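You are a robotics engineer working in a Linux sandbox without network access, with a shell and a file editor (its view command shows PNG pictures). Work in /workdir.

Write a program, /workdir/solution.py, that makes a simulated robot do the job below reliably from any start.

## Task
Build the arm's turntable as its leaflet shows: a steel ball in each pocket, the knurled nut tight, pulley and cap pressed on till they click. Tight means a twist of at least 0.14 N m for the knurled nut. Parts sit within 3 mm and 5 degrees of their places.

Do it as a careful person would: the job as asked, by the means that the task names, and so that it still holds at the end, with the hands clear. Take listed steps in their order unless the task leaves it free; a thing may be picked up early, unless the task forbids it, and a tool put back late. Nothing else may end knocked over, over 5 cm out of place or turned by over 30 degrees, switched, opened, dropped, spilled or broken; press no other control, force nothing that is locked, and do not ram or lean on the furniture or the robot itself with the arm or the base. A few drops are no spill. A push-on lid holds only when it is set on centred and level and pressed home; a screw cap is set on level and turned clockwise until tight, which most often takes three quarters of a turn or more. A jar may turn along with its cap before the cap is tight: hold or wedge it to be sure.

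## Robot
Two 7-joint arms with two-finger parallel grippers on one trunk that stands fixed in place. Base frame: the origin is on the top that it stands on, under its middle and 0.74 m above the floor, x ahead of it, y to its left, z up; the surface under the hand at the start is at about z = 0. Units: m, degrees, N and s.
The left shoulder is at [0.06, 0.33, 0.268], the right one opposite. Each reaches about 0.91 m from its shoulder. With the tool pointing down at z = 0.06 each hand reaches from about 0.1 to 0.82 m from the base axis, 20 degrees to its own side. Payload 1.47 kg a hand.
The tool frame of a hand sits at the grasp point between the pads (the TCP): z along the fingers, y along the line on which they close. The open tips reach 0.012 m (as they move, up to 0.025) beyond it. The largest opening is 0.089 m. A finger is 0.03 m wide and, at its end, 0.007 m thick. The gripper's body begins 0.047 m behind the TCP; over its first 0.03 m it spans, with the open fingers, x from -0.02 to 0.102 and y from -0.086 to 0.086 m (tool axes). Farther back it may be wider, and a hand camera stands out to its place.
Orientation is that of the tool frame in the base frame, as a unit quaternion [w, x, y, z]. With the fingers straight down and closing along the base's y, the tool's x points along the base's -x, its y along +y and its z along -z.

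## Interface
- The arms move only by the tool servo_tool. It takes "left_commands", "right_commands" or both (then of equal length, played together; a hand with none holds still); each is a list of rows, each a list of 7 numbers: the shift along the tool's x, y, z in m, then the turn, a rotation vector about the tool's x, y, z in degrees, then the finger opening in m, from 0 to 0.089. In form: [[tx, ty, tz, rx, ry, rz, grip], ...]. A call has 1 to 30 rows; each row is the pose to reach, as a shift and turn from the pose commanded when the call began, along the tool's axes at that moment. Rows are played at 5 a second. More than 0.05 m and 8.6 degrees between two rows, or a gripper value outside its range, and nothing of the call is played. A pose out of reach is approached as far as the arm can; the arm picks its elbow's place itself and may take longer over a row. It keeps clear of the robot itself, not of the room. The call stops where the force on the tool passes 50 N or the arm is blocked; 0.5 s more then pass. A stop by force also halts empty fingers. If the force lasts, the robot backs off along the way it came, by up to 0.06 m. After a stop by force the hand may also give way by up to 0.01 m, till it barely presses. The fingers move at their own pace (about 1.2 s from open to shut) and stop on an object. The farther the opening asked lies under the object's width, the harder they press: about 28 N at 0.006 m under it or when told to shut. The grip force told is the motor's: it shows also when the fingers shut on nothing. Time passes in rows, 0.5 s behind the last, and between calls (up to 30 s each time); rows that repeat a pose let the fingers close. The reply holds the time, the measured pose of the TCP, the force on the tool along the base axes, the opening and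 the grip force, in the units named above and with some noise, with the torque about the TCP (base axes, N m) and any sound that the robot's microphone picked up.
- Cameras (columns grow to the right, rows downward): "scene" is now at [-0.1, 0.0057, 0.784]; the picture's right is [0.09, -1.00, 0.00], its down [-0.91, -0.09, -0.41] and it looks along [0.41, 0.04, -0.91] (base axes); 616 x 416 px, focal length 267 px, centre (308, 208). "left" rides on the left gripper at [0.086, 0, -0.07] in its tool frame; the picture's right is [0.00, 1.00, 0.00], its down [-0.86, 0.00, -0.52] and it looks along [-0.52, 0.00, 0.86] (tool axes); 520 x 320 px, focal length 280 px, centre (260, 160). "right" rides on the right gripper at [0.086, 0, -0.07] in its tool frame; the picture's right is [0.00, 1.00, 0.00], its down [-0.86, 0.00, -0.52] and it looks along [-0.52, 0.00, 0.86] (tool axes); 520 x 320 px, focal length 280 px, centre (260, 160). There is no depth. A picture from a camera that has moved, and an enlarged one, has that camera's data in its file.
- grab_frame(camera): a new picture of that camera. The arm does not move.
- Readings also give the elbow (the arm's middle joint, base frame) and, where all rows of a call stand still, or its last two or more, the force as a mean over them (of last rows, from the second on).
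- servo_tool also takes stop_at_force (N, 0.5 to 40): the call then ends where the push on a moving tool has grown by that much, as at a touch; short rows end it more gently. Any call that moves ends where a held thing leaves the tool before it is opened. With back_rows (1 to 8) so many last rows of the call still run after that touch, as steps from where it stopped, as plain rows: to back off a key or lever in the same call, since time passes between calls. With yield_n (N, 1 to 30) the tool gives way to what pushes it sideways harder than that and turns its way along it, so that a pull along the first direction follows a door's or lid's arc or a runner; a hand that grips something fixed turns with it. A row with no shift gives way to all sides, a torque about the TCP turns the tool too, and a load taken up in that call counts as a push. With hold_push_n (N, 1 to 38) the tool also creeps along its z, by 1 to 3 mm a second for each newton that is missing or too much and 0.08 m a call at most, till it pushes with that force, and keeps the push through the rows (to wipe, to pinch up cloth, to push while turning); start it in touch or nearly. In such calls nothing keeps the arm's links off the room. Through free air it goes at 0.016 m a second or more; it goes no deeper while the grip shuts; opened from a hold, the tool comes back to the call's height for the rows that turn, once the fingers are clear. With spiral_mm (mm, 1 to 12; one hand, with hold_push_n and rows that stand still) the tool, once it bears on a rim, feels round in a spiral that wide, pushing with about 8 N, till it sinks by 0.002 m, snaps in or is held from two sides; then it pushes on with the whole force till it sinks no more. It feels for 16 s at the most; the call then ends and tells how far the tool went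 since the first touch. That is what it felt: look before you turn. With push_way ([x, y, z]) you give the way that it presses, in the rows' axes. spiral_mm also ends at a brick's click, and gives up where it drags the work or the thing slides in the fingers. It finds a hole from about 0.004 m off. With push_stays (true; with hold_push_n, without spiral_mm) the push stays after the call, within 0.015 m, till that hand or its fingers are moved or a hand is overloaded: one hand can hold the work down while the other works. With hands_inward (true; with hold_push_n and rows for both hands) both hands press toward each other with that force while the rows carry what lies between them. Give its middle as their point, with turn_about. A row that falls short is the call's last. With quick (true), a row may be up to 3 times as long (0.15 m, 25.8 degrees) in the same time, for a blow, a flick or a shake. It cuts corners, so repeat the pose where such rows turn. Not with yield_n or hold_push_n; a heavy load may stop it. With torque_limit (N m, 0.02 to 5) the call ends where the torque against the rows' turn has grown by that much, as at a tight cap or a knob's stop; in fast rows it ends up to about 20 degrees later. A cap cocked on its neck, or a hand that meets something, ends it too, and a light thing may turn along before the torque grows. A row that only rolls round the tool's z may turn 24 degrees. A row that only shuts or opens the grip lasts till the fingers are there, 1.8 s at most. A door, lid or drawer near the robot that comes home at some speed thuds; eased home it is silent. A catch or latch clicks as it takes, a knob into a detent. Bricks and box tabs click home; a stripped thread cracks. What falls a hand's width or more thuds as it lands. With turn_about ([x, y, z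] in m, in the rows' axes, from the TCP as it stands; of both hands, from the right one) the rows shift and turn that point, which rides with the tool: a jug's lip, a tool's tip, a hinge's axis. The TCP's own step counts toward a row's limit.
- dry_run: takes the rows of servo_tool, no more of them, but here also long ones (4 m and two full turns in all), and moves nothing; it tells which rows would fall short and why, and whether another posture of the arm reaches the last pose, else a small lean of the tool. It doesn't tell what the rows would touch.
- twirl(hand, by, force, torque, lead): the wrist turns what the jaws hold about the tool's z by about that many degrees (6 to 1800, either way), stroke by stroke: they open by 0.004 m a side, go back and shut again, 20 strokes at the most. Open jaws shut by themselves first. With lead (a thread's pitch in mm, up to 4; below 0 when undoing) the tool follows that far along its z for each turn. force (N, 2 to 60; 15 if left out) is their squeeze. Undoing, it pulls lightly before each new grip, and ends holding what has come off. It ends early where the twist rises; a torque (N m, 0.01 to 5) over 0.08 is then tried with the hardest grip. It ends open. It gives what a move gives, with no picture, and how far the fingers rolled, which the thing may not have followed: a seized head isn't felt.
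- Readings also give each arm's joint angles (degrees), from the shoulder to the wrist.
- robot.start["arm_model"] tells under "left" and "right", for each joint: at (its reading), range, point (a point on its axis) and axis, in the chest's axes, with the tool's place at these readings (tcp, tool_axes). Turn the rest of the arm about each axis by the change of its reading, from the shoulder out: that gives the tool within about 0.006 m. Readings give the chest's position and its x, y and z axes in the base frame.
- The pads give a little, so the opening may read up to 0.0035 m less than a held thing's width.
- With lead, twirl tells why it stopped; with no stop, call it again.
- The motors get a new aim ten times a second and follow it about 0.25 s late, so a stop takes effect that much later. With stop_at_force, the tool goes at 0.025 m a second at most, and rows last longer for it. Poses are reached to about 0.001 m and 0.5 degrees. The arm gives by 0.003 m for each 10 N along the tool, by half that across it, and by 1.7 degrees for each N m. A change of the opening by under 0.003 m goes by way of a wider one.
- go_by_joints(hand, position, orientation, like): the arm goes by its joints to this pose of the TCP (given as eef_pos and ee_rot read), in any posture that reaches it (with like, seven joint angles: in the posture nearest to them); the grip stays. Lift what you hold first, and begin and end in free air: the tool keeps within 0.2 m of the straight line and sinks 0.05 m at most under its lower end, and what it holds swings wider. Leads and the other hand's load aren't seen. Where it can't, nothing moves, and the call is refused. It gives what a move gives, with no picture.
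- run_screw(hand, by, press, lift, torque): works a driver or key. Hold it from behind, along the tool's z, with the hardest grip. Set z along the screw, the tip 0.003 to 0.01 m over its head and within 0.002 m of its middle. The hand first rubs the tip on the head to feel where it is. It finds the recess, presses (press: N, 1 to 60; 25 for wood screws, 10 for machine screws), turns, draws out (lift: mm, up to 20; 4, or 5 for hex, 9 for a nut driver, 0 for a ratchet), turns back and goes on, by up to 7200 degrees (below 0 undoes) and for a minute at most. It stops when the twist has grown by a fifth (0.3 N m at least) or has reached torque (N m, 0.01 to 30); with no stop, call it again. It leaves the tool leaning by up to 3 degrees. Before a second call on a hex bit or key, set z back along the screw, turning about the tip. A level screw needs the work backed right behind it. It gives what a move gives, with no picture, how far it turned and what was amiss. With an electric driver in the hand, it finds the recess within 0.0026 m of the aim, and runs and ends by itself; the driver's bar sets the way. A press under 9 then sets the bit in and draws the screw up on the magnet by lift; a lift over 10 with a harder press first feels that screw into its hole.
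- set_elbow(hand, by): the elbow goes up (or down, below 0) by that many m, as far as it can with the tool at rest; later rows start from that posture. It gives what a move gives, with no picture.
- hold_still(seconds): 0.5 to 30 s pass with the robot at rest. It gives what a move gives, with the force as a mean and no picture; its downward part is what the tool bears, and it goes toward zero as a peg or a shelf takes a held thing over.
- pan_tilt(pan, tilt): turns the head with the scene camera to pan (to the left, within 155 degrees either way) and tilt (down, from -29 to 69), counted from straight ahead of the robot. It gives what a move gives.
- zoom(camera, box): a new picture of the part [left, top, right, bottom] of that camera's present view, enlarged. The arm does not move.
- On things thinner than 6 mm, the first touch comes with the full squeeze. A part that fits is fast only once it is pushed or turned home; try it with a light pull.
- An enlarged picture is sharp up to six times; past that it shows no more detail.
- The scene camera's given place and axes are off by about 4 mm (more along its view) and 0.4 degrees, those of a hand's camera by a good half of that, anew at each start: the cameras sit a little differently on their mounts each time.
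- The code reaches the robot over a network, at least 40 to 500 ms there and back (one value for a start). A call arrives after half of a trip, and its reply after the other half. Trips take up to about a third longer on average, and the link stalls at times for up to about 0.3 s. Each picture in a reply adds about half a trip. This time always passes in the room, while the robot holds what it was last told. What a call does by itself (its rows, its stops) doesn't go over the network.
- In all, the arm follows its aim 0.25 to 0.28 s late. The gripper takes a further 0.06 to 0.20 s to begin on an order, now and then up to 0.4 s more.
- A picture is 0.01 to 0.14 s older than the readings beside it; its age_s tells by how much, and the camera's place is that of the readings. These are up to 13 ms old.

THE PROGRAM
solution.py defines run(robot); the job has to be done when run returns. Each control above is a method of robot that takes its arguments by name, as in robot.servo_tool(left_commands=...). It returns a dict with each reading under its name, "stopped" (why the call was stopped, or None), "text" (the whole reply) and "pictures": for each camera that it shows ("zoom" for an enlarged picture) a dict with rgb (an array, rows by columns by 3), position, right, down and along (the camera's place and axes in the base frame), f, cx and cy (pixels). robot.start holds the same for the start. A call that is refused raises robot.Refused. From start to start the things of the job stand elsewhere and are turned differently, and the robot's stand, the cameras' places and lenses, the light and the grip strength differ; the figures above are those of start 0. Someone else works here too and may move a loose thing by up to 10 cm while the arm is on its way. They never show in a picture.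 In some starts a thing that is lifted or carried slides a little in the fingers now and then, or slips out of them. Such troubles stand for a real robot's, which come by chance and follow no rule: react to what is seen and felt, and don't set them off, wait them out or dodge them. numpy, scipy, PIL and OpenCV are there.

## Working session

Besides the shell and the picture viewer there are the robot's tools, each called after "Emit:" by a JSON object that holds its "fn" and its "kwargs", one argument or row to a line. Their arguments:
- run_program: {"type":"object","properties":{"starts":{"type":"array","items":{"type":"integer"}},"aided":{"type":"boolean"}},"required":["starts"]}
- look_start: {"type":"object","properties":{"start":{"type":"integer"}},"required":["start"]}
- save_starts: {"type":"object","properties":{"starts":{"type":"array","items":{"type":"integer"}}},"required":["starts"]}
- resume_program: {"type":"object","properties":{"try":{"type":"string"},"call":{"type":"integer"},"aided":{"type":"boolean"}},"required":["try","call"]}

Start 0 reads:
t: 0.0
left_eef_pos: [0.4163, 0.2025, 0.3185]
left_ee_rot: [0.0, 0.0, 1.0, 0.0]
left_ft_force: [-0.1, -0.7, 0.0]
left_ft_torque: [0.03, 0.02, 0.0]
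left_opening: 0.0887
left_gripper_force: 0.0
left_joint angles: [84.6, -34.5, -49.1, 120.4, -25.5, 84.4, -136.3]
left_elbow: [0.0868, 0.4695, 0.5278]
right_eef_pos: [0.3829, -0.0814, 0.3155]
right_ee_rot: [0.0, 0.0, 1.0, 0.0]
right_ft_force: [1.0, 0.2, -0.3]
right_ft_torque: [-0.03, -0.05, -0.01]
right_opening: 0.089
right_gripper_force: 0.0
right_joint angles: [45.4, -14.1, -6.9, 117.1, -1.7, 76.8, -140.9]
right_elbow: [0.0526, -0.3511, 0.5655]
chest position: [0.0001, -0.0, 0.2682]
chest axes: [[1.0, 0.0, 0.0], [0.0, 1.0, 0.0], [0.0, 0.0, 1.0]]
head pan, tilt: [5.4, 65.8]
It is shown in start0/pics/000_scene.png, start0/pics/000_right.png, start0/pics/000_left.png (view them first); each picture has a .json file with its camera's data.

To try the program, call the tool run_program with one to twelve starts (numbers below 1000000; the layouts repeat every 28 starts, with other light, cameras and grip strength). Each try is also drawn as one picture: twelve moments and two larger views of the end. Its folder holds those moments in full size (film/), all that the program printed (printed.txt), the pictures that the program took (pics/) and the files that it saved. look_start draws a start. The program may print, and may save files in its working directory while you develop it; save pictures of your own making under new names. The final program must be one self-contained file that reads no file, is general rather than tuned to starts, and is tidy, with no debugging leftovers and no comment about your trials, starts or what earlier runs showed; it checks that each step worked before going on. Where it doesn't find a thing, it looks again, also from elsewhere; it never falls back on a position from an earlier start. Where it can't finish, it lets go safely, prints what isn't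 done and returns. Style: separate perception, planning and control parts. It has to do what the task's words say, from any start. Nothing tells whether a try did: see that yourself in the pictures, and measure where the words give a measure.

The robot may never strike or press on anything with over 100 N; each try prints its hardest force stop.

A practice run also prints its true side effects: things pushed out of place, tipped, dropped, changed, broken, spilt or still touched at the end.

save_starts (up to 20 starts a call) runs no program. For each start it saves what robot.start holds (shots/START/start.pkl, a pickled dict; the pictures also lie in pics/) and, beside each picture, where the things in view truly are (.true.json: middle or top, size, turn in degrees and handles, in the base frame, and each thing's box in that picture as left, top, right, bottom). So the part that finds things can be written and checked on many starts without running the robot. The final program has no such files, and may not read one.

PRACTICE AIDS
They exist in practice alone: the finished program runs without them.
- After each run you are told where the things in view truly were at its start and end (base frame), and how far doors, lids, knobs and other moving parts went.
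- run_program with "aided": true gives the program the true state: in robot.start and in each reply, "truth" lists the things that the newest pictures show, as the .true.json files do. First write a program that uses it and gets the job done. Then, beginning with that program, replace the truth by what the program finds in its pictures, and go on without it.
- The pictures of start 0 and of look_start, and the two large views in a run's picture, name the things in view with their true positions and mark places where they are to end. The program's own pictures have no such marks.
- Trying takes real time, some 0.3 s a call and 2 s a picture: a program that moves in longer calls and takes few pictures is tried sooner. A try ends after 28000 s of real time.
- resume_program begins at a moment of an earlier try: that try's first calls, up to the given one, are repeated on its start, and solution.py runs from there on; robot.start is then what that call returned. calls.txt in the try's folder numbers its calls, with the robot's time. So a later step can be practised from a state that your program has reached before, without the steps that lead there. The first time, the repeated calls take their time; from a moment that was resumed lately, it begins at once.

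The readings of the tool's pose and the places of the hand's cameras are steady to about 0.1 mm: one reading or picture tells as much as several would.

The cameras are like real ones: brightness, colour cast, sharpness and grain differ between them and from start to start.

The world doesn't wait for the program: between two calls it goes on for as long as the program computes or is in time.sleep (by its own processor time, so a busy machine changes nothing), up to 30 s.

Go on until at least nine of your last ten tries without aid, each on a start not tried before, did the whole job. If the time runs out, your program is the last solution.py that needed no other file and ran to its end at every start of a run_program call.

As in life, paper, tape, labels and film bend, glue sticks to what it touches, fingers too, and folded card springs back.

```bash
cd /workdir; ls -laR . | head -50; cat start0/pics/*.json; nproc; python3 -V; pip list 2>/dev/null
```

```text
.:
total 16
drwxr-xr-x  4 agent agent 4096 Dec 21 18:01 .
drwxr-xr-x 22 root  root  4096 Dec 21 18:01 ..
drwxr-xr-x  2 agent agent 4096 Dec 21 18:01 pics
drwxr-xr-x  3 agent agent 4096 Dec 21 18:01 start0

./pics:
total 8
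drwxr-xr-x 2 agent agent 4096 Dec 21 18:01 .
drwxr-xr-x 4 agent agent 4096 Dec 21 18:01 ..

./start0:
total 12
drwxr-xr-x 3 agent agent 4096 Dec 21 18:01 .
drwxr-xr-x 4 agent agent 4096 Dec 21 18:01 ..
drwxr-xr-x 2 agent agent 4096 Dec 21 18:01 pics

./start0/pics:
total 824
drwxr-xr-x 2 agent agent   4096 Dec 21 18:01 .
drwxr-xr-x 3 agent agent   4096 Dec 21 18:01 ..
-rw-r--r-- 1 agent agent    195 Jan  1  1970 000_left.json
-rw-r--r-- 1 agent agent 234498 Jan  1  1970 000_left.png
-rw-r--r-- 1 agent agent    196 Jan  1  1970 000_right.json
-rw-r--r-- 1 agent agent 225103 Jan  1  1970 000_right.png
-rw-r--r-- 1 agent agent    195 Jan  1  1970 000_scene.json
-rw-r--r-- 1 agent agent 357945 Jan  1  1970 000_scene.png
{"position": [0.3307, 0.2024, 0.3886], "right": [-0.0012, 1.0, 0.0005], "down": [0.8559, 0.0008, 0.5172], "along": [0.5172, 0.0011, -0.8559], "f": 279.5, "cx": 260.0, "cy": 160.0, "age_s": 0.029}{"position": [0.2968, -0.0818, 0.3847], "right": [-0.0004, 1.0, 0.0004], "down": [0.8561, 0.0001, 0.5169], "along": [0.5169, 0.0006, -0.8561], "f": 279.5, "cx": 260.0, "cy": 160.0, "age_s": 0.044}{"position": [-0.1, 0.0057, 0.784], "right": [0.0936, -0.9956, 0.0], "down": [-0.9082, -0.0854, -0.4097], "along": [0.4079, 0.0383, -0.9122], "f": 267.4, "cx": 308.0, "cy": 208.0, "age_s": 0.054}2
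Python 3.13.15
```

View /workdir/start0/pics/000_scene.png

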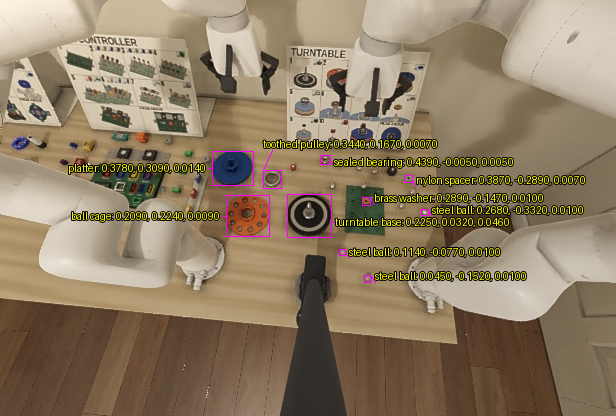

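View /workdir/start0/pics/000_right.png

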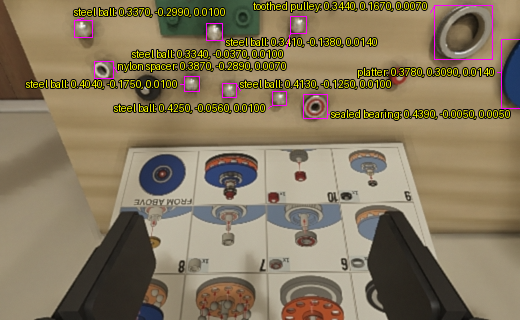

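View /workdir/start0/pics/000_left.png

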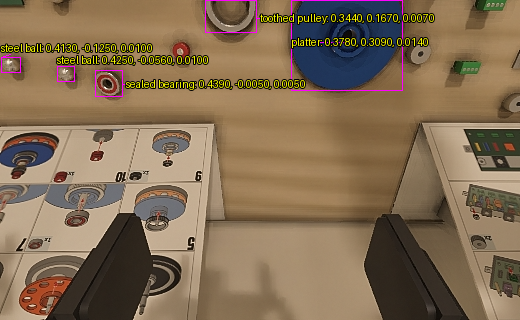

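Emit:
{"fn": "save_starts", "kwargs": {
  "starts": [0,1,2,3,4,5,6,7,8,9,10,11,12,13]
}}

```text
shots/0: start.pkl, pics/000_scene.true.json, pics/000_right.true.json, pics/000_left.true.json
shots/1: start.pkl, pics/000_scene.true.json, pics/000_right.true.json, pics/000_left.true.json
shots/2: start.pkl, pics/000_scene.true.json, pics/000_right.true.json, pics/000_left.true.json
shots/3: start.pkl, pics/000_scene.true.json, pics/000_right.true.json, pics/000_left.true.json
shots/4: start.pkl, pics/000_scene.true.json, pics/000_right.true.json, pics/000_left.true.json
shots/5: start.pkl, pics/000_scene.true.json, pics/000_right.true.json, pics/000_left.true.json
shots/6: start.pkl, pics/000_scene.true.json, pics/000_right.true.json, pics/000_left.true.json
shots/7: start.pkl, pics/000_scene.true.json, pics/000_right.true.json, pics/000_left.true.json
shots/8: start.pkl, pics/000_scene.true.json, pics/000_right.true.json, pics/000_left.true.json
shots/9: start.pkl, pics/000_scene.true.json, pics/000_right.true.json, pics/000_left.true.json
shots/10: start.pkl, pics/000_scene.true.json, pics/000_right.true.json, pics/000_left.true.json
shots/11: start.pkl, pics/000_scene.true.json, pics/000_right.true.json, pics/000_left.true.json
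shots/12: start.pkl, pics/000_scene.true.json, pics/000_right.true.json, pics/000_left.true.json
shots/13: start.pkl, pics/000_scene.true.json, pics/000_right.true.json, pics/000_left.true.json
```

```bash
cd /workdir; cat > solution.py <<'E'
import numpy as np, pickle
def run(robot):
    s=robot.start
    print({k:(v if k not in('pictures',) else list(v)) for k,v in s.items()})
    for box in ([280,35,440,155],[280,40,360,100],[355,40,435,100],[280,90,360,150],[355,90,435,150],[200,140,340,245],[310,140,450,290],[280,185,340,245],[220,188,280,243],[205,143,290,193]):
        r=robot.zoom(camera='scene',box=box)
        print(r['pictures']['zoom']['rgb'].shape, {k:v for k,v in r['pictures']['zoom'].items() if k!='rgb'})
    print(r['text'])
    print(r.keys())
E

```

```text
(no output)
```

Emit:
{"fn": "run_program", "kwargs": {
  "starts": [0],
  "aided": true
}}

```text
start 0: the program ran to its end; ended at 6 s after 10 calls; force stops 0; side effects: none; picture: runs/002_start0/film.png
truly, at the start (base frame, m): turntable base middle [0.225, 0.032, 0.046], turned 8.0 degrees; ball cage middle [0.209, 0.224, 0.009], turned 92.0 degrees; steel ball middle [0.268, -0.332, 0.01], turned 126.0 degrees; steel ball middle [0.114, -0.077, 0.01], turned 4.0 degrees; steel ball middle [0.425, -0.056, 0.01], turned -133.0 degrees; steel ball middle [0.341, -0.138, 0.014], turned -142.0 degrees; steel ball middle [0.413, -0.125, 0.01], turned -86.0 degrees; steel ball middle [0.337, -0.299, 0.01], turned 12.0 degrees; steel ball middle [0.334, -0.037, 0.01], turned -146.0 degrees; steel ball middle [0.404, -0.175, 0.01], turned -92.0 degrees; steel ball middle [0.045, -0.152, 0.01], turned -25.0 degrees; platter middle [0.378, 0.309, 0.014], turned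 180.0 degrees; sealed bearing middle [0.439, -0.005, 0.005], turned -61.0 degrees; nylon spacer middle [0.387, -0.289, 0.007], turned 64.0 degrees; brass washer middle [0.289, -0.147, 0.01], turned -109.0 degrees; toothed pulley middle [0.344, 0.167, 0.007], turned -101.0 degrees
truly, at the end (base frame, m): turntable base middle [0.225, 0.032, 0.046], turned 8.0 degrees; ball cage middle [0.209, 0.224, 0.009], turned 92.0 degrees; steel ball middle [0.268, -0.332, 0.01], turned 126.0 degrees; steel ball middle [0.114, -0.077, 0.01], turned 4.0 degrees; steel ball middle [0.425, -0.056, 0.01], turned -133.0 degrees; steel ball middle [0.341, -0.138, 0.014], turned -142.0 degrees; steel ball middle [0.413, -0.125, 0.01], turned -86.0 degrees; steel ball middle [0.337, -0.299, 0.01], turned 12.0 degrees; steel ball middle [0.334, -0.037, 0.01], turned -146.0 degrees; steel ball middle [0.404, -0.175, 0.01], turned -92.0 degrees; steel ball middle [0.045, -0.152, 0.01], turned -25.0 degrees; platter middle [0.378, 0.309, 0.014], turned 180.0 degrees; sealed bearing middle [0.439, -0.005, 0.005], turned -61.0 degrees; nylon spacer middle [0.387, -0.289, 0.007], turned 64.0 degrees; brass washer middle [0.289, -0.147, 0.01], turned -109.0 degrees; toothed pulley middle [0.344, 0.167, 0.007], turned -101.0 degrees
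 0.4079,  0.0383, -0.9122]), 'f': 926.9, 'cx': 127.7, 'cy': 599.7, 'age_s': 0.05}
(416, 616, 3) {'position': array([-0.1   ,  0.0057,  0.784 ]), 'right': array([ 0.0936, -0.9956,  0.    ]), 'down': array([-0.9082, -0.0854, -0.4097]), 'along': array([ 0.4079,  0.0383, -0.9122]), 'f': 1853.7, 'cx': 224.8, 'cy': 1164.8, 'age_s': 0.048}
(416, 616, 3) {'position': array([-0.1   ,  0.0057,  0.784 ]), 'right': array([ 0.0936, -0.9956,  0.    ]), 'down': array([-0.9082, -0.0854, -0.4097]), 'along': array([ 0.4079,  0.0383, -0.9122]), 'f': 1853.7, 'cx': -295.2, 'cy': 1164.8, 'age_s': 0.026}
(416, 616, 3) {'position': array([-0.1   ,  0.0057,  0.784 ]), 'right': array([ 0.0936, -0.9956,  0.    ]), 'down': array([-0.9082, -0.0854, -0.4097]), 'along': array([ 0.4079,  0.0383, -0.9122]), 'f': 1853.7, 'cx': 224.8, 'cy': 818.1, 'age_s': 0.032}
(416, 616, 3) {'position': array([-0.1   ,  0.0057,  0.784 ]), 'right': array([ 0.0936, -0.9956,  0.    ]), 'down': array([-0.9082, -0.0854, -0.4097]), 'along': array([ 0.4079,  0.0383, -0.9122]), 'f': 1853.7, 'cx': -295.2, 'cy': 818.1, 'age_s': 0.027}
(416, 616, 3) {'position': array([-0.1   ,  0.0057,  0.784 ]), 'right': array([ 0.0936, -0.9956,  0.    ]), 'down': array([-0.9082, -0.0854, -0.4097]), 'along': array([ 0.4079,  0.0383, -0.9122]), 'f': 1059.3, 'cx': 458.6, 'cy': 269.4, 'age_s': 0.045}
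(416, 616, 3) {'position': array([-0.1   ,  0.0057,  0.784 ]), 'right': array([ 0.0936, -0.9956,  0.    ]), 'down': array([-0.9082, -0.0854, -0.4097]), 'along': array([ 0.4079,  0.0383, -0.9122]), 'f': 741.5, 'cx': 108.3, 'cy': 188.6, 'age_s': 0.047}
(416, 616, 3) {'position': array([-0.1   ,  0.0057,  0.784 ]), 'right': array([ 0.0936, -0.9956,  0.    ]), 'down': array([-0.9082, -0.0854, -0.4097]), 'along': array([ 0.4079,  0.0383, -0.9122]), 'f': 1853.7, 'cx': 294.1, 'cy': 159.5, 'age_s': 0.029}
(416, 616, 3) {'position': array([-0.1   ,  0.0057,  0.784 ]), 'right': array([ 0.0936, -0.9956,  0.    ]), 'down': array([-0.9082, -0.0854, -0.4097]), 'along': array([ 0.4079,  0.0383, -0.9122]), 'f': 2022.2, 'cx': 746.7, 'cy': 151.3, 'age_s': 0.054}
(416, 616, 3) {'position': array([-0.1   ,  0.0057,  0.784 ]), 'right': array([ 0.0936, -0.9956,  0.    ]), 'down': array([-0.9082, -0.0854, -0.4097]), 'along': array([ 0.4079,  0.0383, -0.9122]), 'f': 1937.6, 'cx': 746.4, 'cy': 497.9, 'age_s': 0.049}
7.25 times; it has an f, cx and cy of its own
dict_keys(['stopped', 'text', '7.25 times; it has an f, cx and cy of its own', 'truth', 'pictures'])
```

```bash
cd /workdir; ls -R runs | head -80; head -c 9000 runs/002_start0/printed.txt; cat shots/0/pics/000_scene.true.json
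```

```text
runs:
002_start0

runs/002_start0:
calls.txt
film
film.png
pics
printed.txt
solution.py

runs/002_start0/film:
00_0s.png
01_0s.png
02_0s.png
03_6s.png
04_6s.png
05_6s.png
06_6s.png
07_6s.png
08_6s.png
09_6s.png
10_6s.png
11_6s.png

runs/002_start0/pics:
000_left.json
000_left.png
000_right.json
000_right.png
000_scene.json
000_scene.png
001_zoom.json
001_zoom.png
002_zoom.json
002_zoom.png
003_zoom.json
003_zoom.png
004_zoom.json
004_zoom.png
005_zoom.json
005_zoom.png
006_zoom.json
006_zoom.png
007_zoom.json
007_zoom.png
008_zoom.json
008_zoom.png
009_zoom.json
009_zoom.png
010_zoom.json
010_zoom.png
{'stopped': None, 'text': 't: 0.0\nleft_eef_pos: [0.4163, 0.2025, 0.3185]\nleft_ee_rot: [0.0, 0.0, 1.0, 0.0]\nleft_ft_force: [-0.1, -0.7, 0.0]\nleft_ft_torque: [0.03, 0.02, 0.0]\nleft_opening: 0.0887\nleft_gripper_force: 0.0\nleft_joint angles: [84.6, -34.5, -49.1, 120.4, -25.5, 84.4, -136.3]\nleft_elbow: [0.0868, 0.4695, 0.5278]\nright_eef_pos: [0.3829, -0.0814, 0.3155]\nright_ee_rot: [0.0, 0.0, 1.0, 0.0]\nright_ft_force: [1.0, 0.2, -0.3]\nright_ft_torque: [-0.03, -0.05, -0.01]\nright_opening: 0.089\nright_gripper_force: 0.0\nright_joint angles: [45.4, -14.1, -6.9, 117.1, -1.7, 76.8, -140.9]\nright_elbow: [0.0526, -0.3511, 0.5655]\nchest position: [0.0001, -0.0, 0.2682]\nchest axes: [[1.0, 0.0, 0.0], [0.0, 1.0, 0.0], [0.0, 0.0, 1.0]]\nhead pan, tilt: [5.4, 65.8]', 't': 0.0, 'left_eef_pos': [0.4163, 0.2025, 0.3185], 'left_ee_rot': [0.0, 0.0, 1.0, 0.0], 'left_ft_force': [-0.1, -0.7, 0.0], 'left_ft_torque': [0.03, 0.02, 0.0], 'left_opening': 0.0887, 'left_gripper_force': 0.0, 'left_joint angles': [84.6, -34.5, -49.1, 120.4, -25.5, 84.4, -136.3], 'left_elbow': [0.0868, 0.4695, 0.5278], 'right_eef_pos': [0.3829, -0.0814, 0.3155], 'right_ee_rot': [0.0, 0.0, 1.0, 0.0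], 'right_ft_force': [1.0, 0.2, -0.3], 'right_ft_torque': [-0.03, -0.05, -0.01], 'right_opening': 0.089, 'right_gripper_force': 0.0, 'right_joint angles': [45.4, -14.1, -6.9, 117.1, -1.7, 76.8, -140.9], 'right_elbow': [0.0526, -0.3511, 0.5655], 'chest position': [0.0001, -0.0, 0.2682], 'chest axes': [[1.0, 0.0, 0.0], [0.0, 1.0, 0.0], [0.0, 0.0, 1.0]], 'head pan, tilt': [5.4, 65.8], 'truth': [{'name': 'turntable base', 'centre': [0.225, 0.032, 0.046], 'size': [0.14, 0.14, 0.092], 'yaw': 8.0, 'tilt': 0, 'foot_top_z': [0.0, 0.092]}, {'name': 'ball cage', 'centre': [0.209, 0.224, 0.009], 'size': [0.132, 0.139, 0.017], 'yaw': 92.0, 'tilt': 0, 'foot_top_z': [0.0, 0.017]}, {'name': 'steel ball', 'centre': [0.268, -0.332, 0.01], 'size': [0.019, 0.019, 0.019], 'yaw': 126.0, 'tilt': 0, 'foot_top_z': [0.0, 0.019]}, {'name': 'steel ball', 'centre': [0.114, -0.077, 0.01], 'size': [0.019, 0.019, 0.019], 'yaw': 4.0, 'tilt': 0, 'foot_top_z': [0.0, 0.019]}, {'name': 'steel ball', 'centre': [0.425, -0.056, 0.01], 'size': [0.019, 0.019, 0.019], 'yaw': -133.0, 'tilt': 0, 'foot_top_z': [0.0, 0.019]}, {'name': 'steel ball', 'centre': [0.341, -0.138, 0.014], 'size': [0.019, 0.019, 0.019], 'yaw': -142.0, 'tilt': 0, 'foot_top_z': [0.004, 0.023]}, {'name': 'steel ball', 'centre': [0.413, -0.125, 0.01], 'size': [0.019, 0.019, 0.019], 'yaw': -86.0, 'tilt': 0, 'foot_top_z': [0.0, 0.019]}, {'name': 'steel ball', 'centre': [0.337, -0.299, 0.01], 'size': [0.019, 0.019, 0.019], 'yaw': 12.0, 'tilt': 0, 'foot_top_z': [0.0, 0.019]}, {'name': 'steel ball', 'centre': [0.334, -0.037, 0.01], 'size': [0.019, 0.019, 0.019], 'yaw': -146.0, 'tilt': 0, 'foot_top_z': [0.0, 0.019]}, {'name': 'steel ball', 'centre': [0.404, -0.175, 0.01], 'size': [0.019, 0.019, 0.019], 'yaw': -92.0, 'tilt': 0, 'foot_top_z': [0.0, 0.019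]}, {'name': 'steel ball', 'centre': [0.045, -0.152, 0.01], 'size': [0.019, 0.019, 0.019], 'yaw': -25.0, 'tilt': 0, 'foot_top_z': [0.0, 0.019]}, {'name': 'platter', 'centre': [0.378, 0.309, 0.014], 'size': [0.136, 0.136, 0.028], 'yaw': 180.0, 'tilt': 0, 'foot_top_z': [0.0, 0.028]}, {'name': 'sealed bearing', 'centre': [0.439, -0.005, 0.005], 'size': [0.032, 0.032, 0.01], 'yaw': -61.0, 'tilt': 0, 'foot_top_z': [0.0, 0.01]}, {'name': 'nylon spacer', 'centre': [0.387, -0.289, 0.007], 'size': [0.019, 0.019, 0.013], 'yaw': 64.0, 'tilt': 0, 'foot_top_z': [0.0, 0.013]}, {'name': 'brass washer', 'centre': [0.289, -0.147, 0.01], 'size': [0.026, 0.026, 0.004], 'yaw': -109.0, 'tilt': 0, 'foot_top_z': [0.008, 0.012]}, {'name': 'toothed pulley', 'centre': [0.344, 0.167, 0.007], 'size': [0.059, 0.059, 0.014], 'yaw': -101.0, 'tilt': 0, 'foot_top_z': [0.0, 0.014]}], 'pictures': ['scene', 'right', 'left'], 'arm_model': {'left': {'at': [84.61, -34.51, -49.11, 120.36, -25.52, 84.43, -136.3], 'range': [[-175.0, 175.0], [-116.0, 118.0], [-175.0, 175.0], [-3.0, 181.0], [-175.0, 175.0], [-95.0, 178.0], [-175.0, 175.0]], 'point': [[0.06, 0.33, 0.0], [0.06, 0.33, 0.0], [0.0444, 0.4953, 0.2415], [0.0866, 0.4708, 0.2609], [0.3611, 0.2549, 0.2975], [0.3611, 0.2549, 0.2975], [0.4161, 0.2024, 0.2006]], 'axis': [[0.0, 0.0, -1.0], [0.9956, 0.094, 0.0], [0.0533, -0.564, -0.824], [0.5932, 0.6817, -0.4283], [-0.72, 0.6872, 0.0965], [0.6905, 0.7234, 0.0007], [-0.0008, -0.0001, 1.0]], 'slides': [False, False, False, False, False, False, False], 'tcp': [0.4163, 0.2024, 0.0508], 'tool_axes': [[-1.0, -0.0005, -0.0008], [-0.0005, 1.0, 0.0001], [0.0008, 0.0001, -1.0]]}, 'right': {'at': [45.38, -14.06, -6.88, 117.12, -1.72, 76.83, -140.89], 'range': [[-175.0, 175.0], [-116.0, 118.0], [-175.0, 175.0], [-3.0, 181.0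], [-175.0, 175.0], [-95.0, 178.0], [-175.0, 175.0]], 'point': [[0.06, -0.33, 0.0], [0.06, -0.33, 0.0], [0.01, -0.3807, 0.2843], [0.05, -0.3491, 0.2969], [0.324, -0.1294, 0.2944], [0.324, -0.1294, 0.2944], [0.383, -0.0815, 0.1974]], 'axis': [[0.0, 0.0, 1.0], [-0.7118, 0.7024, 0.0], [-0.1706, -0.1729, 0.9701], [-0.6251, 0.78, 0.0291], [0.7557, 0.6141, -0.2276], [-0.6306, 0.7761, -0.0001], [0.0002, 0.0, -1.0]], 'slides': [False, False, False, False, False, False, False], 'tcp': [0.383, -0.0815, 0.0476], 'tool_axes': [[-1.0, 0.0002, -0.0002], [0.0002, 1.0, 0.0], [0.0002, 0.0, -1.0]]}}}
(416, 616, 3) {'position': array([-0.1   ,  0.0057,  0.784 ]), 'right': array([ 0.0936, -0.9956,  0.    ]), 'down': array([-0.9082, -0.0854, -0.4097]), 'along': array([ 0.4079,  0.0383, -0.9122]), 'f': 926.9, 'cx': 127.7, 'cy': 599.7, 'age_s': 0.05}
(416, 616, 3) {'position': array([-0.1   ,  0.0057,  0.784 ]), 'right': array([ 0.0936, -0.9956,  0.    ]), 'down': array([-0.9082, -0.0854, -0.4097]), 'along': array([ 0.4079,  0.0383, -0.9122]), 'f': 1853.7, 'cx': 224.8, 'cy': 1164.8, 'age_s': 0.048}
(416, 616, 3) {'position': array([-0.1   ,  0.0057,  0.784 ]), 'right': array([ 0.0936, -0.9956,  0.    ]), 'down': array([-0.9082, -0.0854, -0.4097]), 'along': array([ 0.4079,  0.0383, -0.9122]), 'f': 1853.7, 'cx': -295.2, 'cy': 1164.8, 'age_s': 0.026}
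(416, 616, 3) {'position': array([-0.1   ,  0.0057,  0.784 ]), 'right': array([ 0.0936, -0.9956,  0.    ]), 'down': array([-0.9082, -0.0854, -0.4097]), 'along': array([ 0.4079,  0.0383, -0.9122]), 'f': 1853.7, 'cx': 224.8, 'cy': 818.1, 'age_s': 0.032}
(416, 616, 3) {'position': array([-0.1   ,  0.0057,  0.784 ]), 'right': array([ 0.0936, -0.9956,  0.    ]), 'down': array([-0.9082, -0.0854, -0.4097]), 'along': array([ 0.4079,  0.0383, -0.9122]), 'f': 1853.7, 'cx': -295.2, 'cy': 818.1, 'age_s': 0.027}
(416, 616, 3) {'position': array([-0.1   ,  0.0057,  0.784 ]), 'right': array([ 0.0936, -0.9956,  0.    ]), 'down': array([-0.9082, -0.0854, -0.4097]), 'along': array([ 0.4079,  0.0383, -0.9122]), 'f': 1059.3, 'cx': 458.6, 'cy': 269.4, 'age_s': 0.045}
(416, 616, 3) {'position': array([-0.1   ,  0.0057,  0.784 ]), 'right': array([ 0.0936, -0.9956,  0.    ]), 'down': array([-0.9082, -0.0854, -0.4097]), 'along': array([ 0.4079,  0.0383, -0.9122]), 'f': 741.5, 'cx': 108.3, 'cy': 188.6, 'age_s': 0.047}
(416, 616, 3) {'position': array([-0.1   ,  0.0057,  0.784 ]), 'right': array([ 0.0936, -0.9956,  0.    ]), 'down': array([-0.9082, -0.0854, -0.4097]), 'along': array([ 0.4079,  0.0383, -0.9122]), 'f': 1853.7, 'cx': 294.1, 'cy': 159.5, 'age_s': 0.029}
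(416, 616, 3) {'position': array([-0.1   ,  0.0057,  0.784 ]), 'right': array([ 0.0936, -0.9956,  0.    ]), 'down': array([-0.9082, -0.0854, -0.4097]), 'along': array([ 0.4079,  0.0383, -0.9122]), 'f': 2022.2, 'cx': 746.7, 'cy': 151.3, 'age_s': 0.054}
(416, 616, 3) {'position': array([-0.1   ,  0.0057,  0.784 ]), 'right': array([ 0.0936, -0.9956,  0.    ]), 'down': array([-0.9082, -0.0854, -0.4097]), 'along': array([ 0.4079,  0.0383, -0.9122]), 'f': 1937.6, 'cx': 746.4, 'cy': 497.9, 'age_s': 0.049}
7.25 times; it has an f, cx and cy of its own
dict_keys(['stopped', 'text', '7.25 times; it has an f, cx and cy of its own', 'truth', 'pictures'])
{"time_s": 0.0, "things": [{"name": "turntable base", "centre": [0.225, 0.032, 0.046], "size": [0.14, 0.14, 0.092], "yaw": 8.0, "tilt": 0, "foot_top_z": [0.0, 0.092], "box": [287, 194, 331, 237]}, {"name": "ball cage", "centre": [0.209, 0.224, 0.009], "size": [0.132, 0.139, 0.017], "yaw": 92.0, "tilt": 0, "foot_top_z": [0.0, 0.017], "box": [226, 195, 269, 236]}, {"name": "steel ball", "centre": [0.268, -0.332, 0.01], "size": [0.019, 0.019, 0.019], "yaw": 126.0, "tilt": 0, "foot_top_z": [0.0, 0.019], "box": [421, 209, 428, 215]}, {"name": "steel ball", "centre": [0.114, -0.077, 0.01], "size": [0.019, 0.019, 0.019], "yaw": 4.0, "tilt": 0, "foot_top_z": [0.0, 0.019], "box": [339, 249, 345, 255]}, {"name": "steel ball", "centre": [0.425, -0.056, 0.01], "size": [0.019, 0.019, 0.019], "yaw": -133.0, "tilt": 0, "foot_top_z": [0.0, 0.019]}, {"name": "steel ball", "centre": [0.341, -0.138, 0.014], "size": [0.019, 0.019, 0.019], "yaw": -142.0, "tilt": 0, "foot_top_z": [0.004, 0.023]}, {"name": "steel ball", "centre": [0.413, -0.125, 0.01], "size": [0.019, 0.019, 0.019], "yaw": -86.0, "tilt": 0, "foot_top_z": [0.0, 0.019]}, {"name": "steel ball",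 "centre": [0.337, -0.299, 0.01], "size": [0.019, 0.019, 0.019], "yaw": 12.0, "tilt": 0, "foot_top_z": [0.0, 0.019]}, {"name": "steel ball", "centre": [0.334, -0.037, 0.01], "size": [0.019, 0.019, 0.019], "yaw": -146.0, "tilt": 0, "foot_top_z": [0.0, 0.019]}, {"name": "steel ball", "centre": [0.404, -0.175, 0.01], "size": [0.019, 0.019, 0.019], "yaw": -92.0, "tilt": 0, "foot_top_z": [0.0, 0.019]}, {"name": "steel ball", "centre": [0.045, -0.152, 0.01], "size": [0.019, 0.019, 0.019], "yaw": -25.0, "tilt": 0, "foot_top_z": [0.0, 0.019], "box": [364, 275, 371, 282]}, {"name": "platter", "centre": [0.378, 0.309, 0.014], "size": [0.136, 0.136, 0.028], "yaw": 180.0, "tilt": 0, "foot_top_z": [0.0, 0.028], "box": [212, 151, 253, 185]}, {"name": "sealed bearing", "centre": [0.439, -0.005, 0.005], "size": [0.032, 0.032, 0.01], "yaw": -61.0, "tilt": 0, "foot_top_z": [0.0, 0.01], "box": [320, 155, 330, 164]}, {"name": "nylon spacer", "centre": [0.387, -0.289, 0.007], "size": [0.019, 0.019, 0.013], "yaw": 64.0, "tilt": 0, "foot_top_z": [0.0, 0.013], "box": [405, 175, 412, 182]}, {"name": "brass washer", "centre": [0.289, -0.147, 0.01], "size": [0.026, 0.026, 0.004], "yaw": -109.0, "tilt": 0, "foot_top_z": [0.008, 0.012], "box": [362, 197, 370, 205]}, {"name": "toothed pulley", "centre": [0.344, 0.167, 0.007], "size": [0.059, 0.059, 0.014], "yaw": -101.0, "tilt": 0, "foot_top_z": [0.0, 0.014], "box": [263, 170, 281, 188]}]}
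```

View /workdir/runs/002_start0/pics/001_zoom.png

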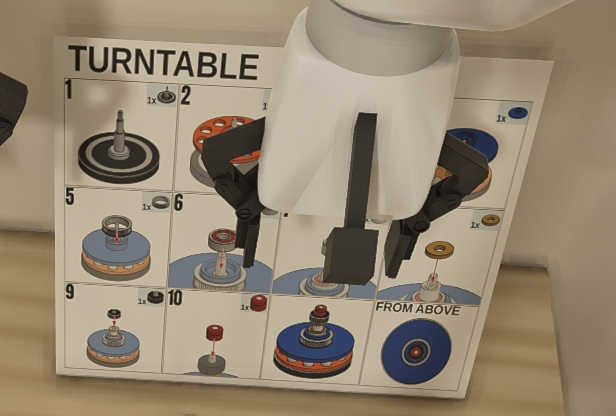

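View /workdir/runs/002_start0/film.png

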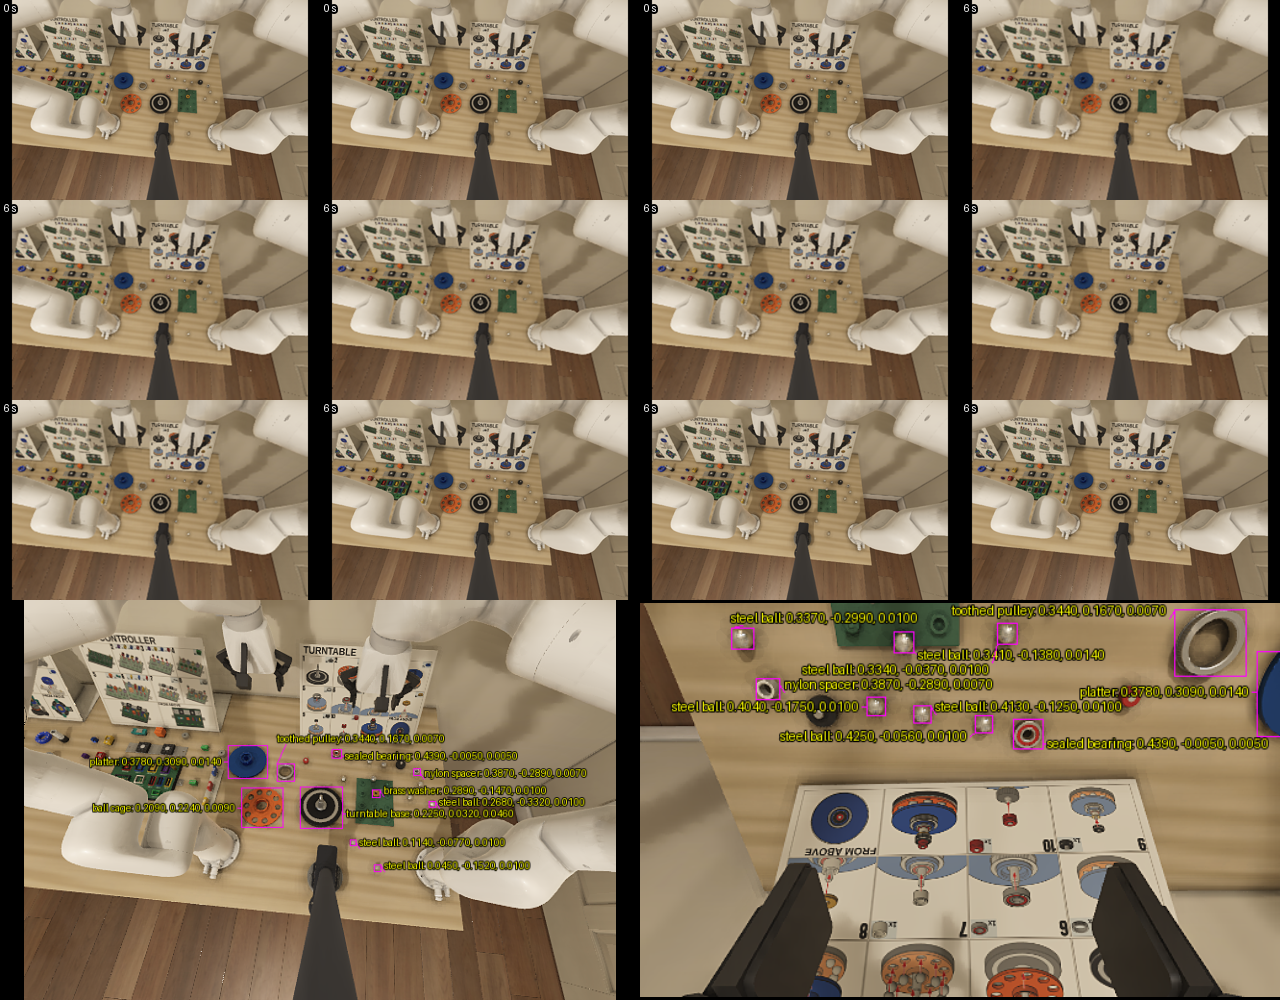

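View /workdir/runs/002_start0/pics/006_zoom.png

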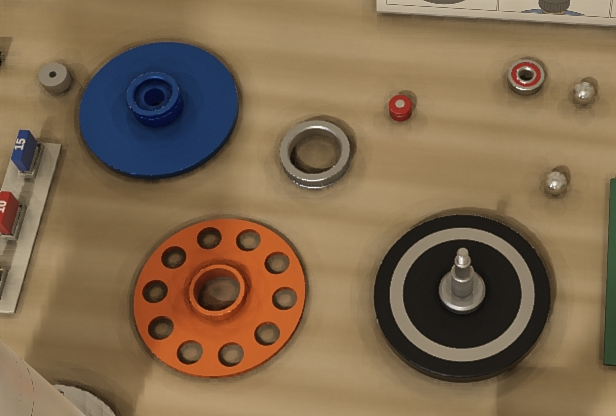

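View /workdir/runs/002_start0/pics/007_zoom.png

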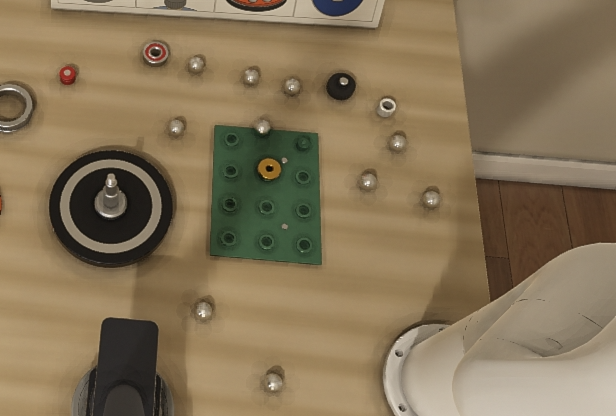

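```bash
cd /workdir; cat > mont.py <<'E'
import sys
from PIL import Image, ImageDraw
def mont(files,out,cols=2,scale=1.0,crop=None,label=True):
    ims=[]
    for f in files:
        im=Image.open(f).convert('RGB')
        if crop: im=im.crop(crop)
        im=im.resize((int(im.width*scale),int(im.height*scale)),Image.LANCZOS)
        if label: ImageDraw.Draw(im).text((2,2),'/'.join(f.split('/')[-3:]).replace('pics/',''),fill=(255,255,0))
        ims.append(im)
    w=max(i.width for i in ims);h=max(i.height for i in ims)
    rows=(len(ims)+cols-1)//cols
    M=Image.new('RGB',(w*cols,h*rows))
    for k,i in enumerate(ims): M.paste(i,((k%cols)*w,(k//cols)*h))
    M.save(out)
if __name__=='__main__':
    mont(sys.argv[4:],sys.argv[1],int(sys.argv[2]),float(sys.argv[3]))
E
python3 mont.py m.png 3 1 shots/{1,2,3,4,5,6}/pics/000_scene.png;  python3 mont.py m2.png 3 1 shots/{7,8,9,10,11,12}/pics/000_scene.png; ls shots/1 shots/1/pics
python3 - <<'E'
import json,pickle,glob
for s in range(14):
    d=pickle.load(open(f'shots/{s}/start.pkl','rb'))
    th={}
    print('start',s,d['left_eef_pos'],d['right_eef_pos'],d['chest position'],d['head pan, tilt'],d['pictures']['scene']['f'],d['pictures']['left']['f'],d['pictures']['right']['f'])
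    seen=[]
    for c in ('scene','left','right'):
        for t in json.load(open(f'shots/{s}/pics/000_{c}.true.json'))['things']:
            k=(t['name'],tuple(t['centre']))
            if k not in seen: seen.append(k)
    print('  ',[(a,b) for a,b in seen if a!='steel ball'])
    print('  balls',[b for a,b in seen if a=='steel ball'])
E
```

```text
shots/1:
pics
start.pkl

shots/1/pics:
000_left.json
000_left.png
000_left.true.json
000_right.json
000_right.png
000_right.true.json
000_scene.json
000_scene.png
000_scene.true.json
start 0 [0.4163, 0.2025, 0.3185] [0.3829, -0.0814, 0.3155] [0.0001, -0.0, 0.2682] [5.4, 65.8] 267.4 279.5 279.5
   [('turntable base', (0.225, 0.032, 0.046)), ('ball cage', (0.209, 0.224, 0.009)), ('platter', (0.378, 0.309, 0.014)), ('sealed bearing', (0.439, -0.005, 0.005)), ('nylon spacer', (0.387, -0.289, 0.007)), ('brass washer', (0.289, -0.147, 0.01)), ('toothed pulley', (0.344, 0.167, 0.007))]
  balls [(0.268, -0.332, 0.01), (0.114, -0.077, 0.01), (0.425, -0.056, 0.01), (0.341, -0.138, 0.014), (0.413, -0.125, 0.01), (0.337, -0.299, 0.01), (0.334, -0.037, 0.01), (0.404, -0.175, 0.01), (0.045, -0.152, 0.01)]
start 1 [0.376, 0.1101, 0.3518] [0.4134, -0.2079, 0.2519] [0.0003, 0.0001, 0.2682] [-3.5, 61.8] 229.9 279.5 279.5
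   [('turntable base', (0.336, 0.039, 0.046)), ('ball cage', (0.266, 0.234, 0.009)), ('platter', (0.554, 0.224, 0.014)), ('sealed bearing', (0.417, -0.303, 0.005)), ('brass washer', (0.317, -0.219, 0.006)), ('toothed pulley', (0.483, 0.013, 0.007)), ('knurled nut', (0.394, -0.383, 0.011)), ('encoder cap', (0.437, -0.173, 0.007)), ('turntable leaflet', (0.635, -0.12, 0.133)), ('blue fuse', (0.366, 0.355, 0.019)), ('red fuse', (0.308, 0.355, 0.019)), ('thumb nut', (0.448, 0.355, 0.007)), ('yellow fuse', (0.25, 0.355, 0.019))]
  balls [(0.448, -0.222, 0.01), (0.51, -0.154, 0.01), (0.432, -0.128, 0.01)]
start 2 [0.3742, 0.1154, 0.358] [0.3648, -0.1422, 0.3685] [-0.0, 0.0001, 0.268] [-1.8, 62.0] 230.4 279.5 279.5
   [('turntable base', (0.323, -0.02, 0.046)), ('ball cage', (0.215, 0.196, 0.009)), ('platter', (0.569, 0.227, 0.014)), ('sealed bearing', (0.483, -0.08, 0.005)), ('brass washer', (0.379, -0.193, 0.006)), ('toothed pulley', (0.47, 0.106, 0.007)), ('knurled nut', (0.482, -0.223, 0.011)), ('encoder cap', (0.489, -0.172, 0.007)), ('turntable leaflet', (0.634, -0.081, 0.133)), ('blue fuse', (0.366, 0.355, 0.019))]
  balls [(0.339, 0.112, 0.01), (0.325, -0.175, 0.014), (0.432, -0.178, 0.01), (0.404, -0.342, 0.01), (0.451, -0.321, 0.01), (0.404, 0.164, 0.01)]
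start 3 [0.4268, 0.1787, 0.2764] [0.4073, -0.2199, 0.2897] [-0.0001, 0.0, 0.2679] [-8.5, 64.0] 231.2 279.5 279.5
   [('turntable base', (0.191, -0.017, 0.046)), ('ball cage', (0.28, 0.211, 0.009)), ('platter', (0.458, 0.199, 0.014)), ('sealed bearing', (0.494, -0.035, 0.005)), ('nylon spacer', (0.343, -0.043, 0.007)), ('brass washer', (0.358, -0.184, 0.006)), ('toothed pulley', (0.418, -0.062, 0.007)), ('knurled nut', (0.478, -0.226, 0.011)), ('encoder cap', (0.433, -0.141, 0.007)), ('blue fuse', (0.366, 0.355, 0.019)), ('turntable leaflet', (0.632, -0.115, 0.133)), ('thumb nut', (0.448, 0.355, 0.007)), ('red fuse', (0.308, 0.355, 0.019)), ('yellow fuse', (0.25, 0.355, 0.019))]
  balls [(0.374, 0.043, 0.01), (0.33, 0.023, 0.01)]
start 4 [0.385, 0.0709, 0.3202] [0.3286, -0.2129, 0.3519] [-0.0001, -0.0001, 0.268] [-4.8, 63.6] 293.6 279.5 279.5
   [('turntable base', (0.18, 0.01, 0.046)), ('ball cage', (0.166, 0.196, 0.009)), ('platter', (0.509, 0.232, 0.014)), ('sealed bearing', (0.324, 0.056, 0.005)), ('nylon spacer', (0.438, -0.228, 0.007)), ('brass washer', (0.36, -0.204, 0.007))]
  balls [(0.474, -0.315, 0.01), (0.149, -0.123, 0.01), (0.352, -0.358, 0.01), (0.48, -0.179, 0.01), (0.373, 0.025, 0.01), (0.449, -0.05, 0.01), (0.281, -0.321, 0.01), (0.305, -0.082, 0.01), (0.35, -0.1, 0.01), (0.236, -0.305, 0.01)]
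start 5 [0.4424, 0.1357, 0.2454] [0.4259, -0.1813, 0.2737] [-0.0001, 0.0001, 0.2681] [-10.3, 61.7] 259.2 279.5 279.5
   [('turntable base', (0.224, -0.016, 0.046)), ('ball cage', (0.222, 0.17, 0.009)), ('platter', (0.567, 0.23, 0.014)), ('sealed bearing', (0.318, -0.352, 0.005)), ('nylon spacer', (0.48, 0.116, 0.007)), ('brass washer', (0.269, -0.179, 0.006)), ('toothed pulley', (0.461, 0.047, 0.007)), ('knurled nut', (0.354, -0.014, 0.011))]
  balls [(0.355, -0.168, 0.014), (0.478, -0.146, 0.01), (0.407, -0.282, 0.01), (0.084, -0.13, 0.01), (0.451, -0.092, 0.01), (0.411, 0.135, 0.01), (0.395, -0.385, 0.01), (0.495, -0.022, 0.01)]
start 6 [0.4263, 0.1802, 0.3043] [0.3738, -0.1152, 0.3037] [0.0, 0.0, 0.2681] [2.6, 64.3] 318.4 279.5 279.5
   [('turntable base', (0.261, -0.035, 0.046)), ('ball cage', (0.294, 0.225, 0.009)), ('platter', (0.472, 0.219, 0.014)), ('sealed bearing', (0.32, -0.318, 0.005)), ('nylon spacer', (0.066, -0.174, 0.007)), ('brass washer', (0.377, -0.188, 0.006))]
  balls [(0.462, -0.019, 0.01), (0.139, -0.168, 0.01), (0.14, -0.085, 0.01), (0.415, 0.013, 0.01), (0.403, -0.3, 0.01), (0.418, -0.037, 0.01), (0.124, 0.002, 0.01), (0.497, -0.284, 0.01), (0.375, -0.08, 0.01), (0.309, 0.1, 0.01)]
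start 7 [0.4418, 0.1378, 0.2895] [0.4085, -0.2177, 0.3277] [-0.0, -0.0001, 0.2681] [-10.0, 60.7] 279.5 279.5 279.5
   [('turntable base', (0.305, -0.024, 0.046)), ('ball cage', (0.329, 0.221, 0.009)), ('platter', (0.605, 0.219, 0.014)), ('sealed bearing', (0.359, -0.331, 0.005)), ('nylon spacer', (0.182, -0.35, 0.007)), ('brass washer', (0.356, -0.171, 0.006)), ('toothed pulley', (0.451, 0.005, 0.007))]
  balls [(0.321, 0.089, 0.01), (0.461, -0.217, 0.01), (0.146, -0.048, 0.01), (0.266, 0.092, 0.01), (0.461, -0.067, 0.01), (0.43, -0.126, 0.01), (0.209, -0.033, 0.01), (0.148, -0.116, 0.01), (0.195, -0.08, 0.01)]
start 8 [0.4174, 0.1997, 0.253] [0.4211, -0.1923, 0.3124] [0.0, 0.0, 0.2678] [-1.9, 59.9] 242.7 279.5 279.5
   [('turntable base', (0.235, -0.037, 0.046)), ('ball cage', (0.232, 0.149, 0.009)), ('platter', (0.54, 0.207, 0.014)), ('sealed bearing', (0.161, -0.17, 0.005)), ('brass washer', (0.272, -0.211, 0.007)), ('toothed pulley', (0.456, 0.054, 0.007)), ('knurled nut', (0.473, -0.17, 0.011))]
  balls [(0.357, 0.017, 0.01), (0.459, -0.029, 0.01), (0.376, -0.031, 0.01), (0.372, 0.109, 0.01), (0.341, -0.174, 0.014), (0.383, -0.091, 0.01), (0.471, -0.254, 0.01), (0.48, -0.107, 0.01), (0.425, 0.127, 0.01)]
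start 9 [0.4094, 0.2156, 0.3194] [0.4205, -0.1934, 0.31] [0.0, -0.0001, 0.2681] [-3.1, 61.6] 233.0 279.5 279.5
   [('turntable base', (0.326, -0.032, 0.046)), ('ball cage', (0.25, 0.171, 0.009)), ('platter', (0.52, 0.242, 0.014)), ('sealed bearing', (0.484, -0.318, 0.005)), ('nylon spacer', (0.45, -0.062, 0.007)), ('brass washer', (0.272, -0.174, 0.006)), ('toothed pulley', (0.482, 0.069, 0.007)), ('knurled nut', (0.379, -0.329, 0.011)), ('encoder cap', (0.512, -0.105, 0.007)), ('turntable leaflet', (0.647, -0.099, 0.133)), ('blue fuse', (0.366, 0.355, 0.019)), ('thumb nut', (0.448, 0.355, 0.007)), ('red fuse', (0.308, 0.355, 0.019))]
  balls [(0.499, -0.004, 0.01), (0.437, -0.145, 0.01), (0.485, -0.168, 0.01)]
start 10 [0.3858, -0.0667, 0.3051] [0.0681, -0.7303, 0.2952] [0.0, 0.0001, 0.2679] [-51.3, 56.7] 295.7 279.5 279.5
   [('turntable base', (0.314, -0.408, 0.046)), ('ball cage', (0.236, -0.185, 0.009)), ('platter', (0.449, -0.183, 0.014)), ('sealed bearing', (0.207, -0.363, 0.005)), ('nylon spacer', (0.471, -0.492, 0.007)), ('brass washer', (0.349, -0.612, 0.007)), ('toothed pulley', (0.482, -0.365, 0.007))]
  balls [(0.436, -0.641, 0.01), (0.097, -0.527, 0.01), (0.478, -0.445, 0.01), (0.115, -0.691, 0.01), (0.277, -0.742, 0.01), (0.501, -0.535, 0.01), (0.507, -0.602, 0.01), (0.316, -0.563, 0.014), (0.337, -0.726, 0.01)]
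start 11 [0.3177, -0.0397, 0.3769] [0.0682, -0.7305, 0.3345] [-0.0002, 0.0001, 0.2679] [-36.6, 61.8] 258.4 279.5 279.5
   [('turntable base', (0.363, -0.437, 0.046)), ('ball cage', (0.135, -0.175, 0.009)), ('platter', (0.469, -0.165, 0.014)), ('sealed bearing', (0.541, -0.306, 0.005)), ('nylon spacer', (0.338, -0.322, 0.007)), ('brass washer', (0.292, -0.601, 0.01))]
  balls [(0.256, -0.408, 0.01), (0.453, -0.561, 0.01), (0.119, -0.671, 0.01), (0.153, -0.714, 0.01), (0.424, -0.604, 0.01), (0.382, -0.299, 0.01), (0.218, -0.507, 0.01), (0.262, -0.766, 0.01), (0.491, -0.667, 0.01), (0.13, -0.402, 0.01)]
start 12 [0.3737, 0.1172, 0.3682] [0.3838, -0.2587, 0.3302] [0.0, -0.0001, 0.2682] [-6.9, 61.1] 303.5 279.5 279.5
   [('turntable base', (0.32, -0.029, 0.046)), ('ball cage', (0.203, 0.167, 0.009)), ('platter', (0.618, 0.203, 0.014)), ('sealed bearing', (0.489, -0.05, 0.005)), ('nylon spacer', (0.51, -0.335, 0.007)), ('brass washer', (0.359, -0.207, 0.007))]
  balls [(0.184, -0.294, 0.01), (0.457, -0.23, 0.01), (0.335, -0.351, 0.01), (0.233, -0.372, 0.01), (0.437, -0.087, 0.01), (0.208, 0.009, 0.01), (0.151, -0.223, 0.01), (0.313, -0.177, 0.014), (0.2, -0.082, 0.01), (0.293, -0.308, 0.01)]
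start 13 [0.3884, 0.2516, 0.3157] [0.4333, -0.163, 0.2675] [0.0001, -0.0001, 0.268] [3.9, 61.6] 301.9 279.5 279.5
   [('turntable base', (0.313, 0.005, 0.046)), ('ball cage', (0.168, 0.209, 0.009)), ('platter', (0.513, 0.226, 0.014)), ('sealed bearing', (0.498, -0.131, 0.005)), ('nylon spacer', (0.437, -0.128, 0.007)), ('brass washer', (0.355, -0.227, 0.007))]
  balls [(0.224, 0.109, 0.01), (0.169, -0.212, 0.01), (0.318, 0.118, 0.01), (0.403, -0.285, 0.01), (0.223, -0.115, 0.01), (0.123, -0.139, 0.01), (0.32, -0.098, 0.01), (0.456, 0.074, 0.01), (0.118, 0.023, 0.01), (0.347, -0.301, 0.01)]
```

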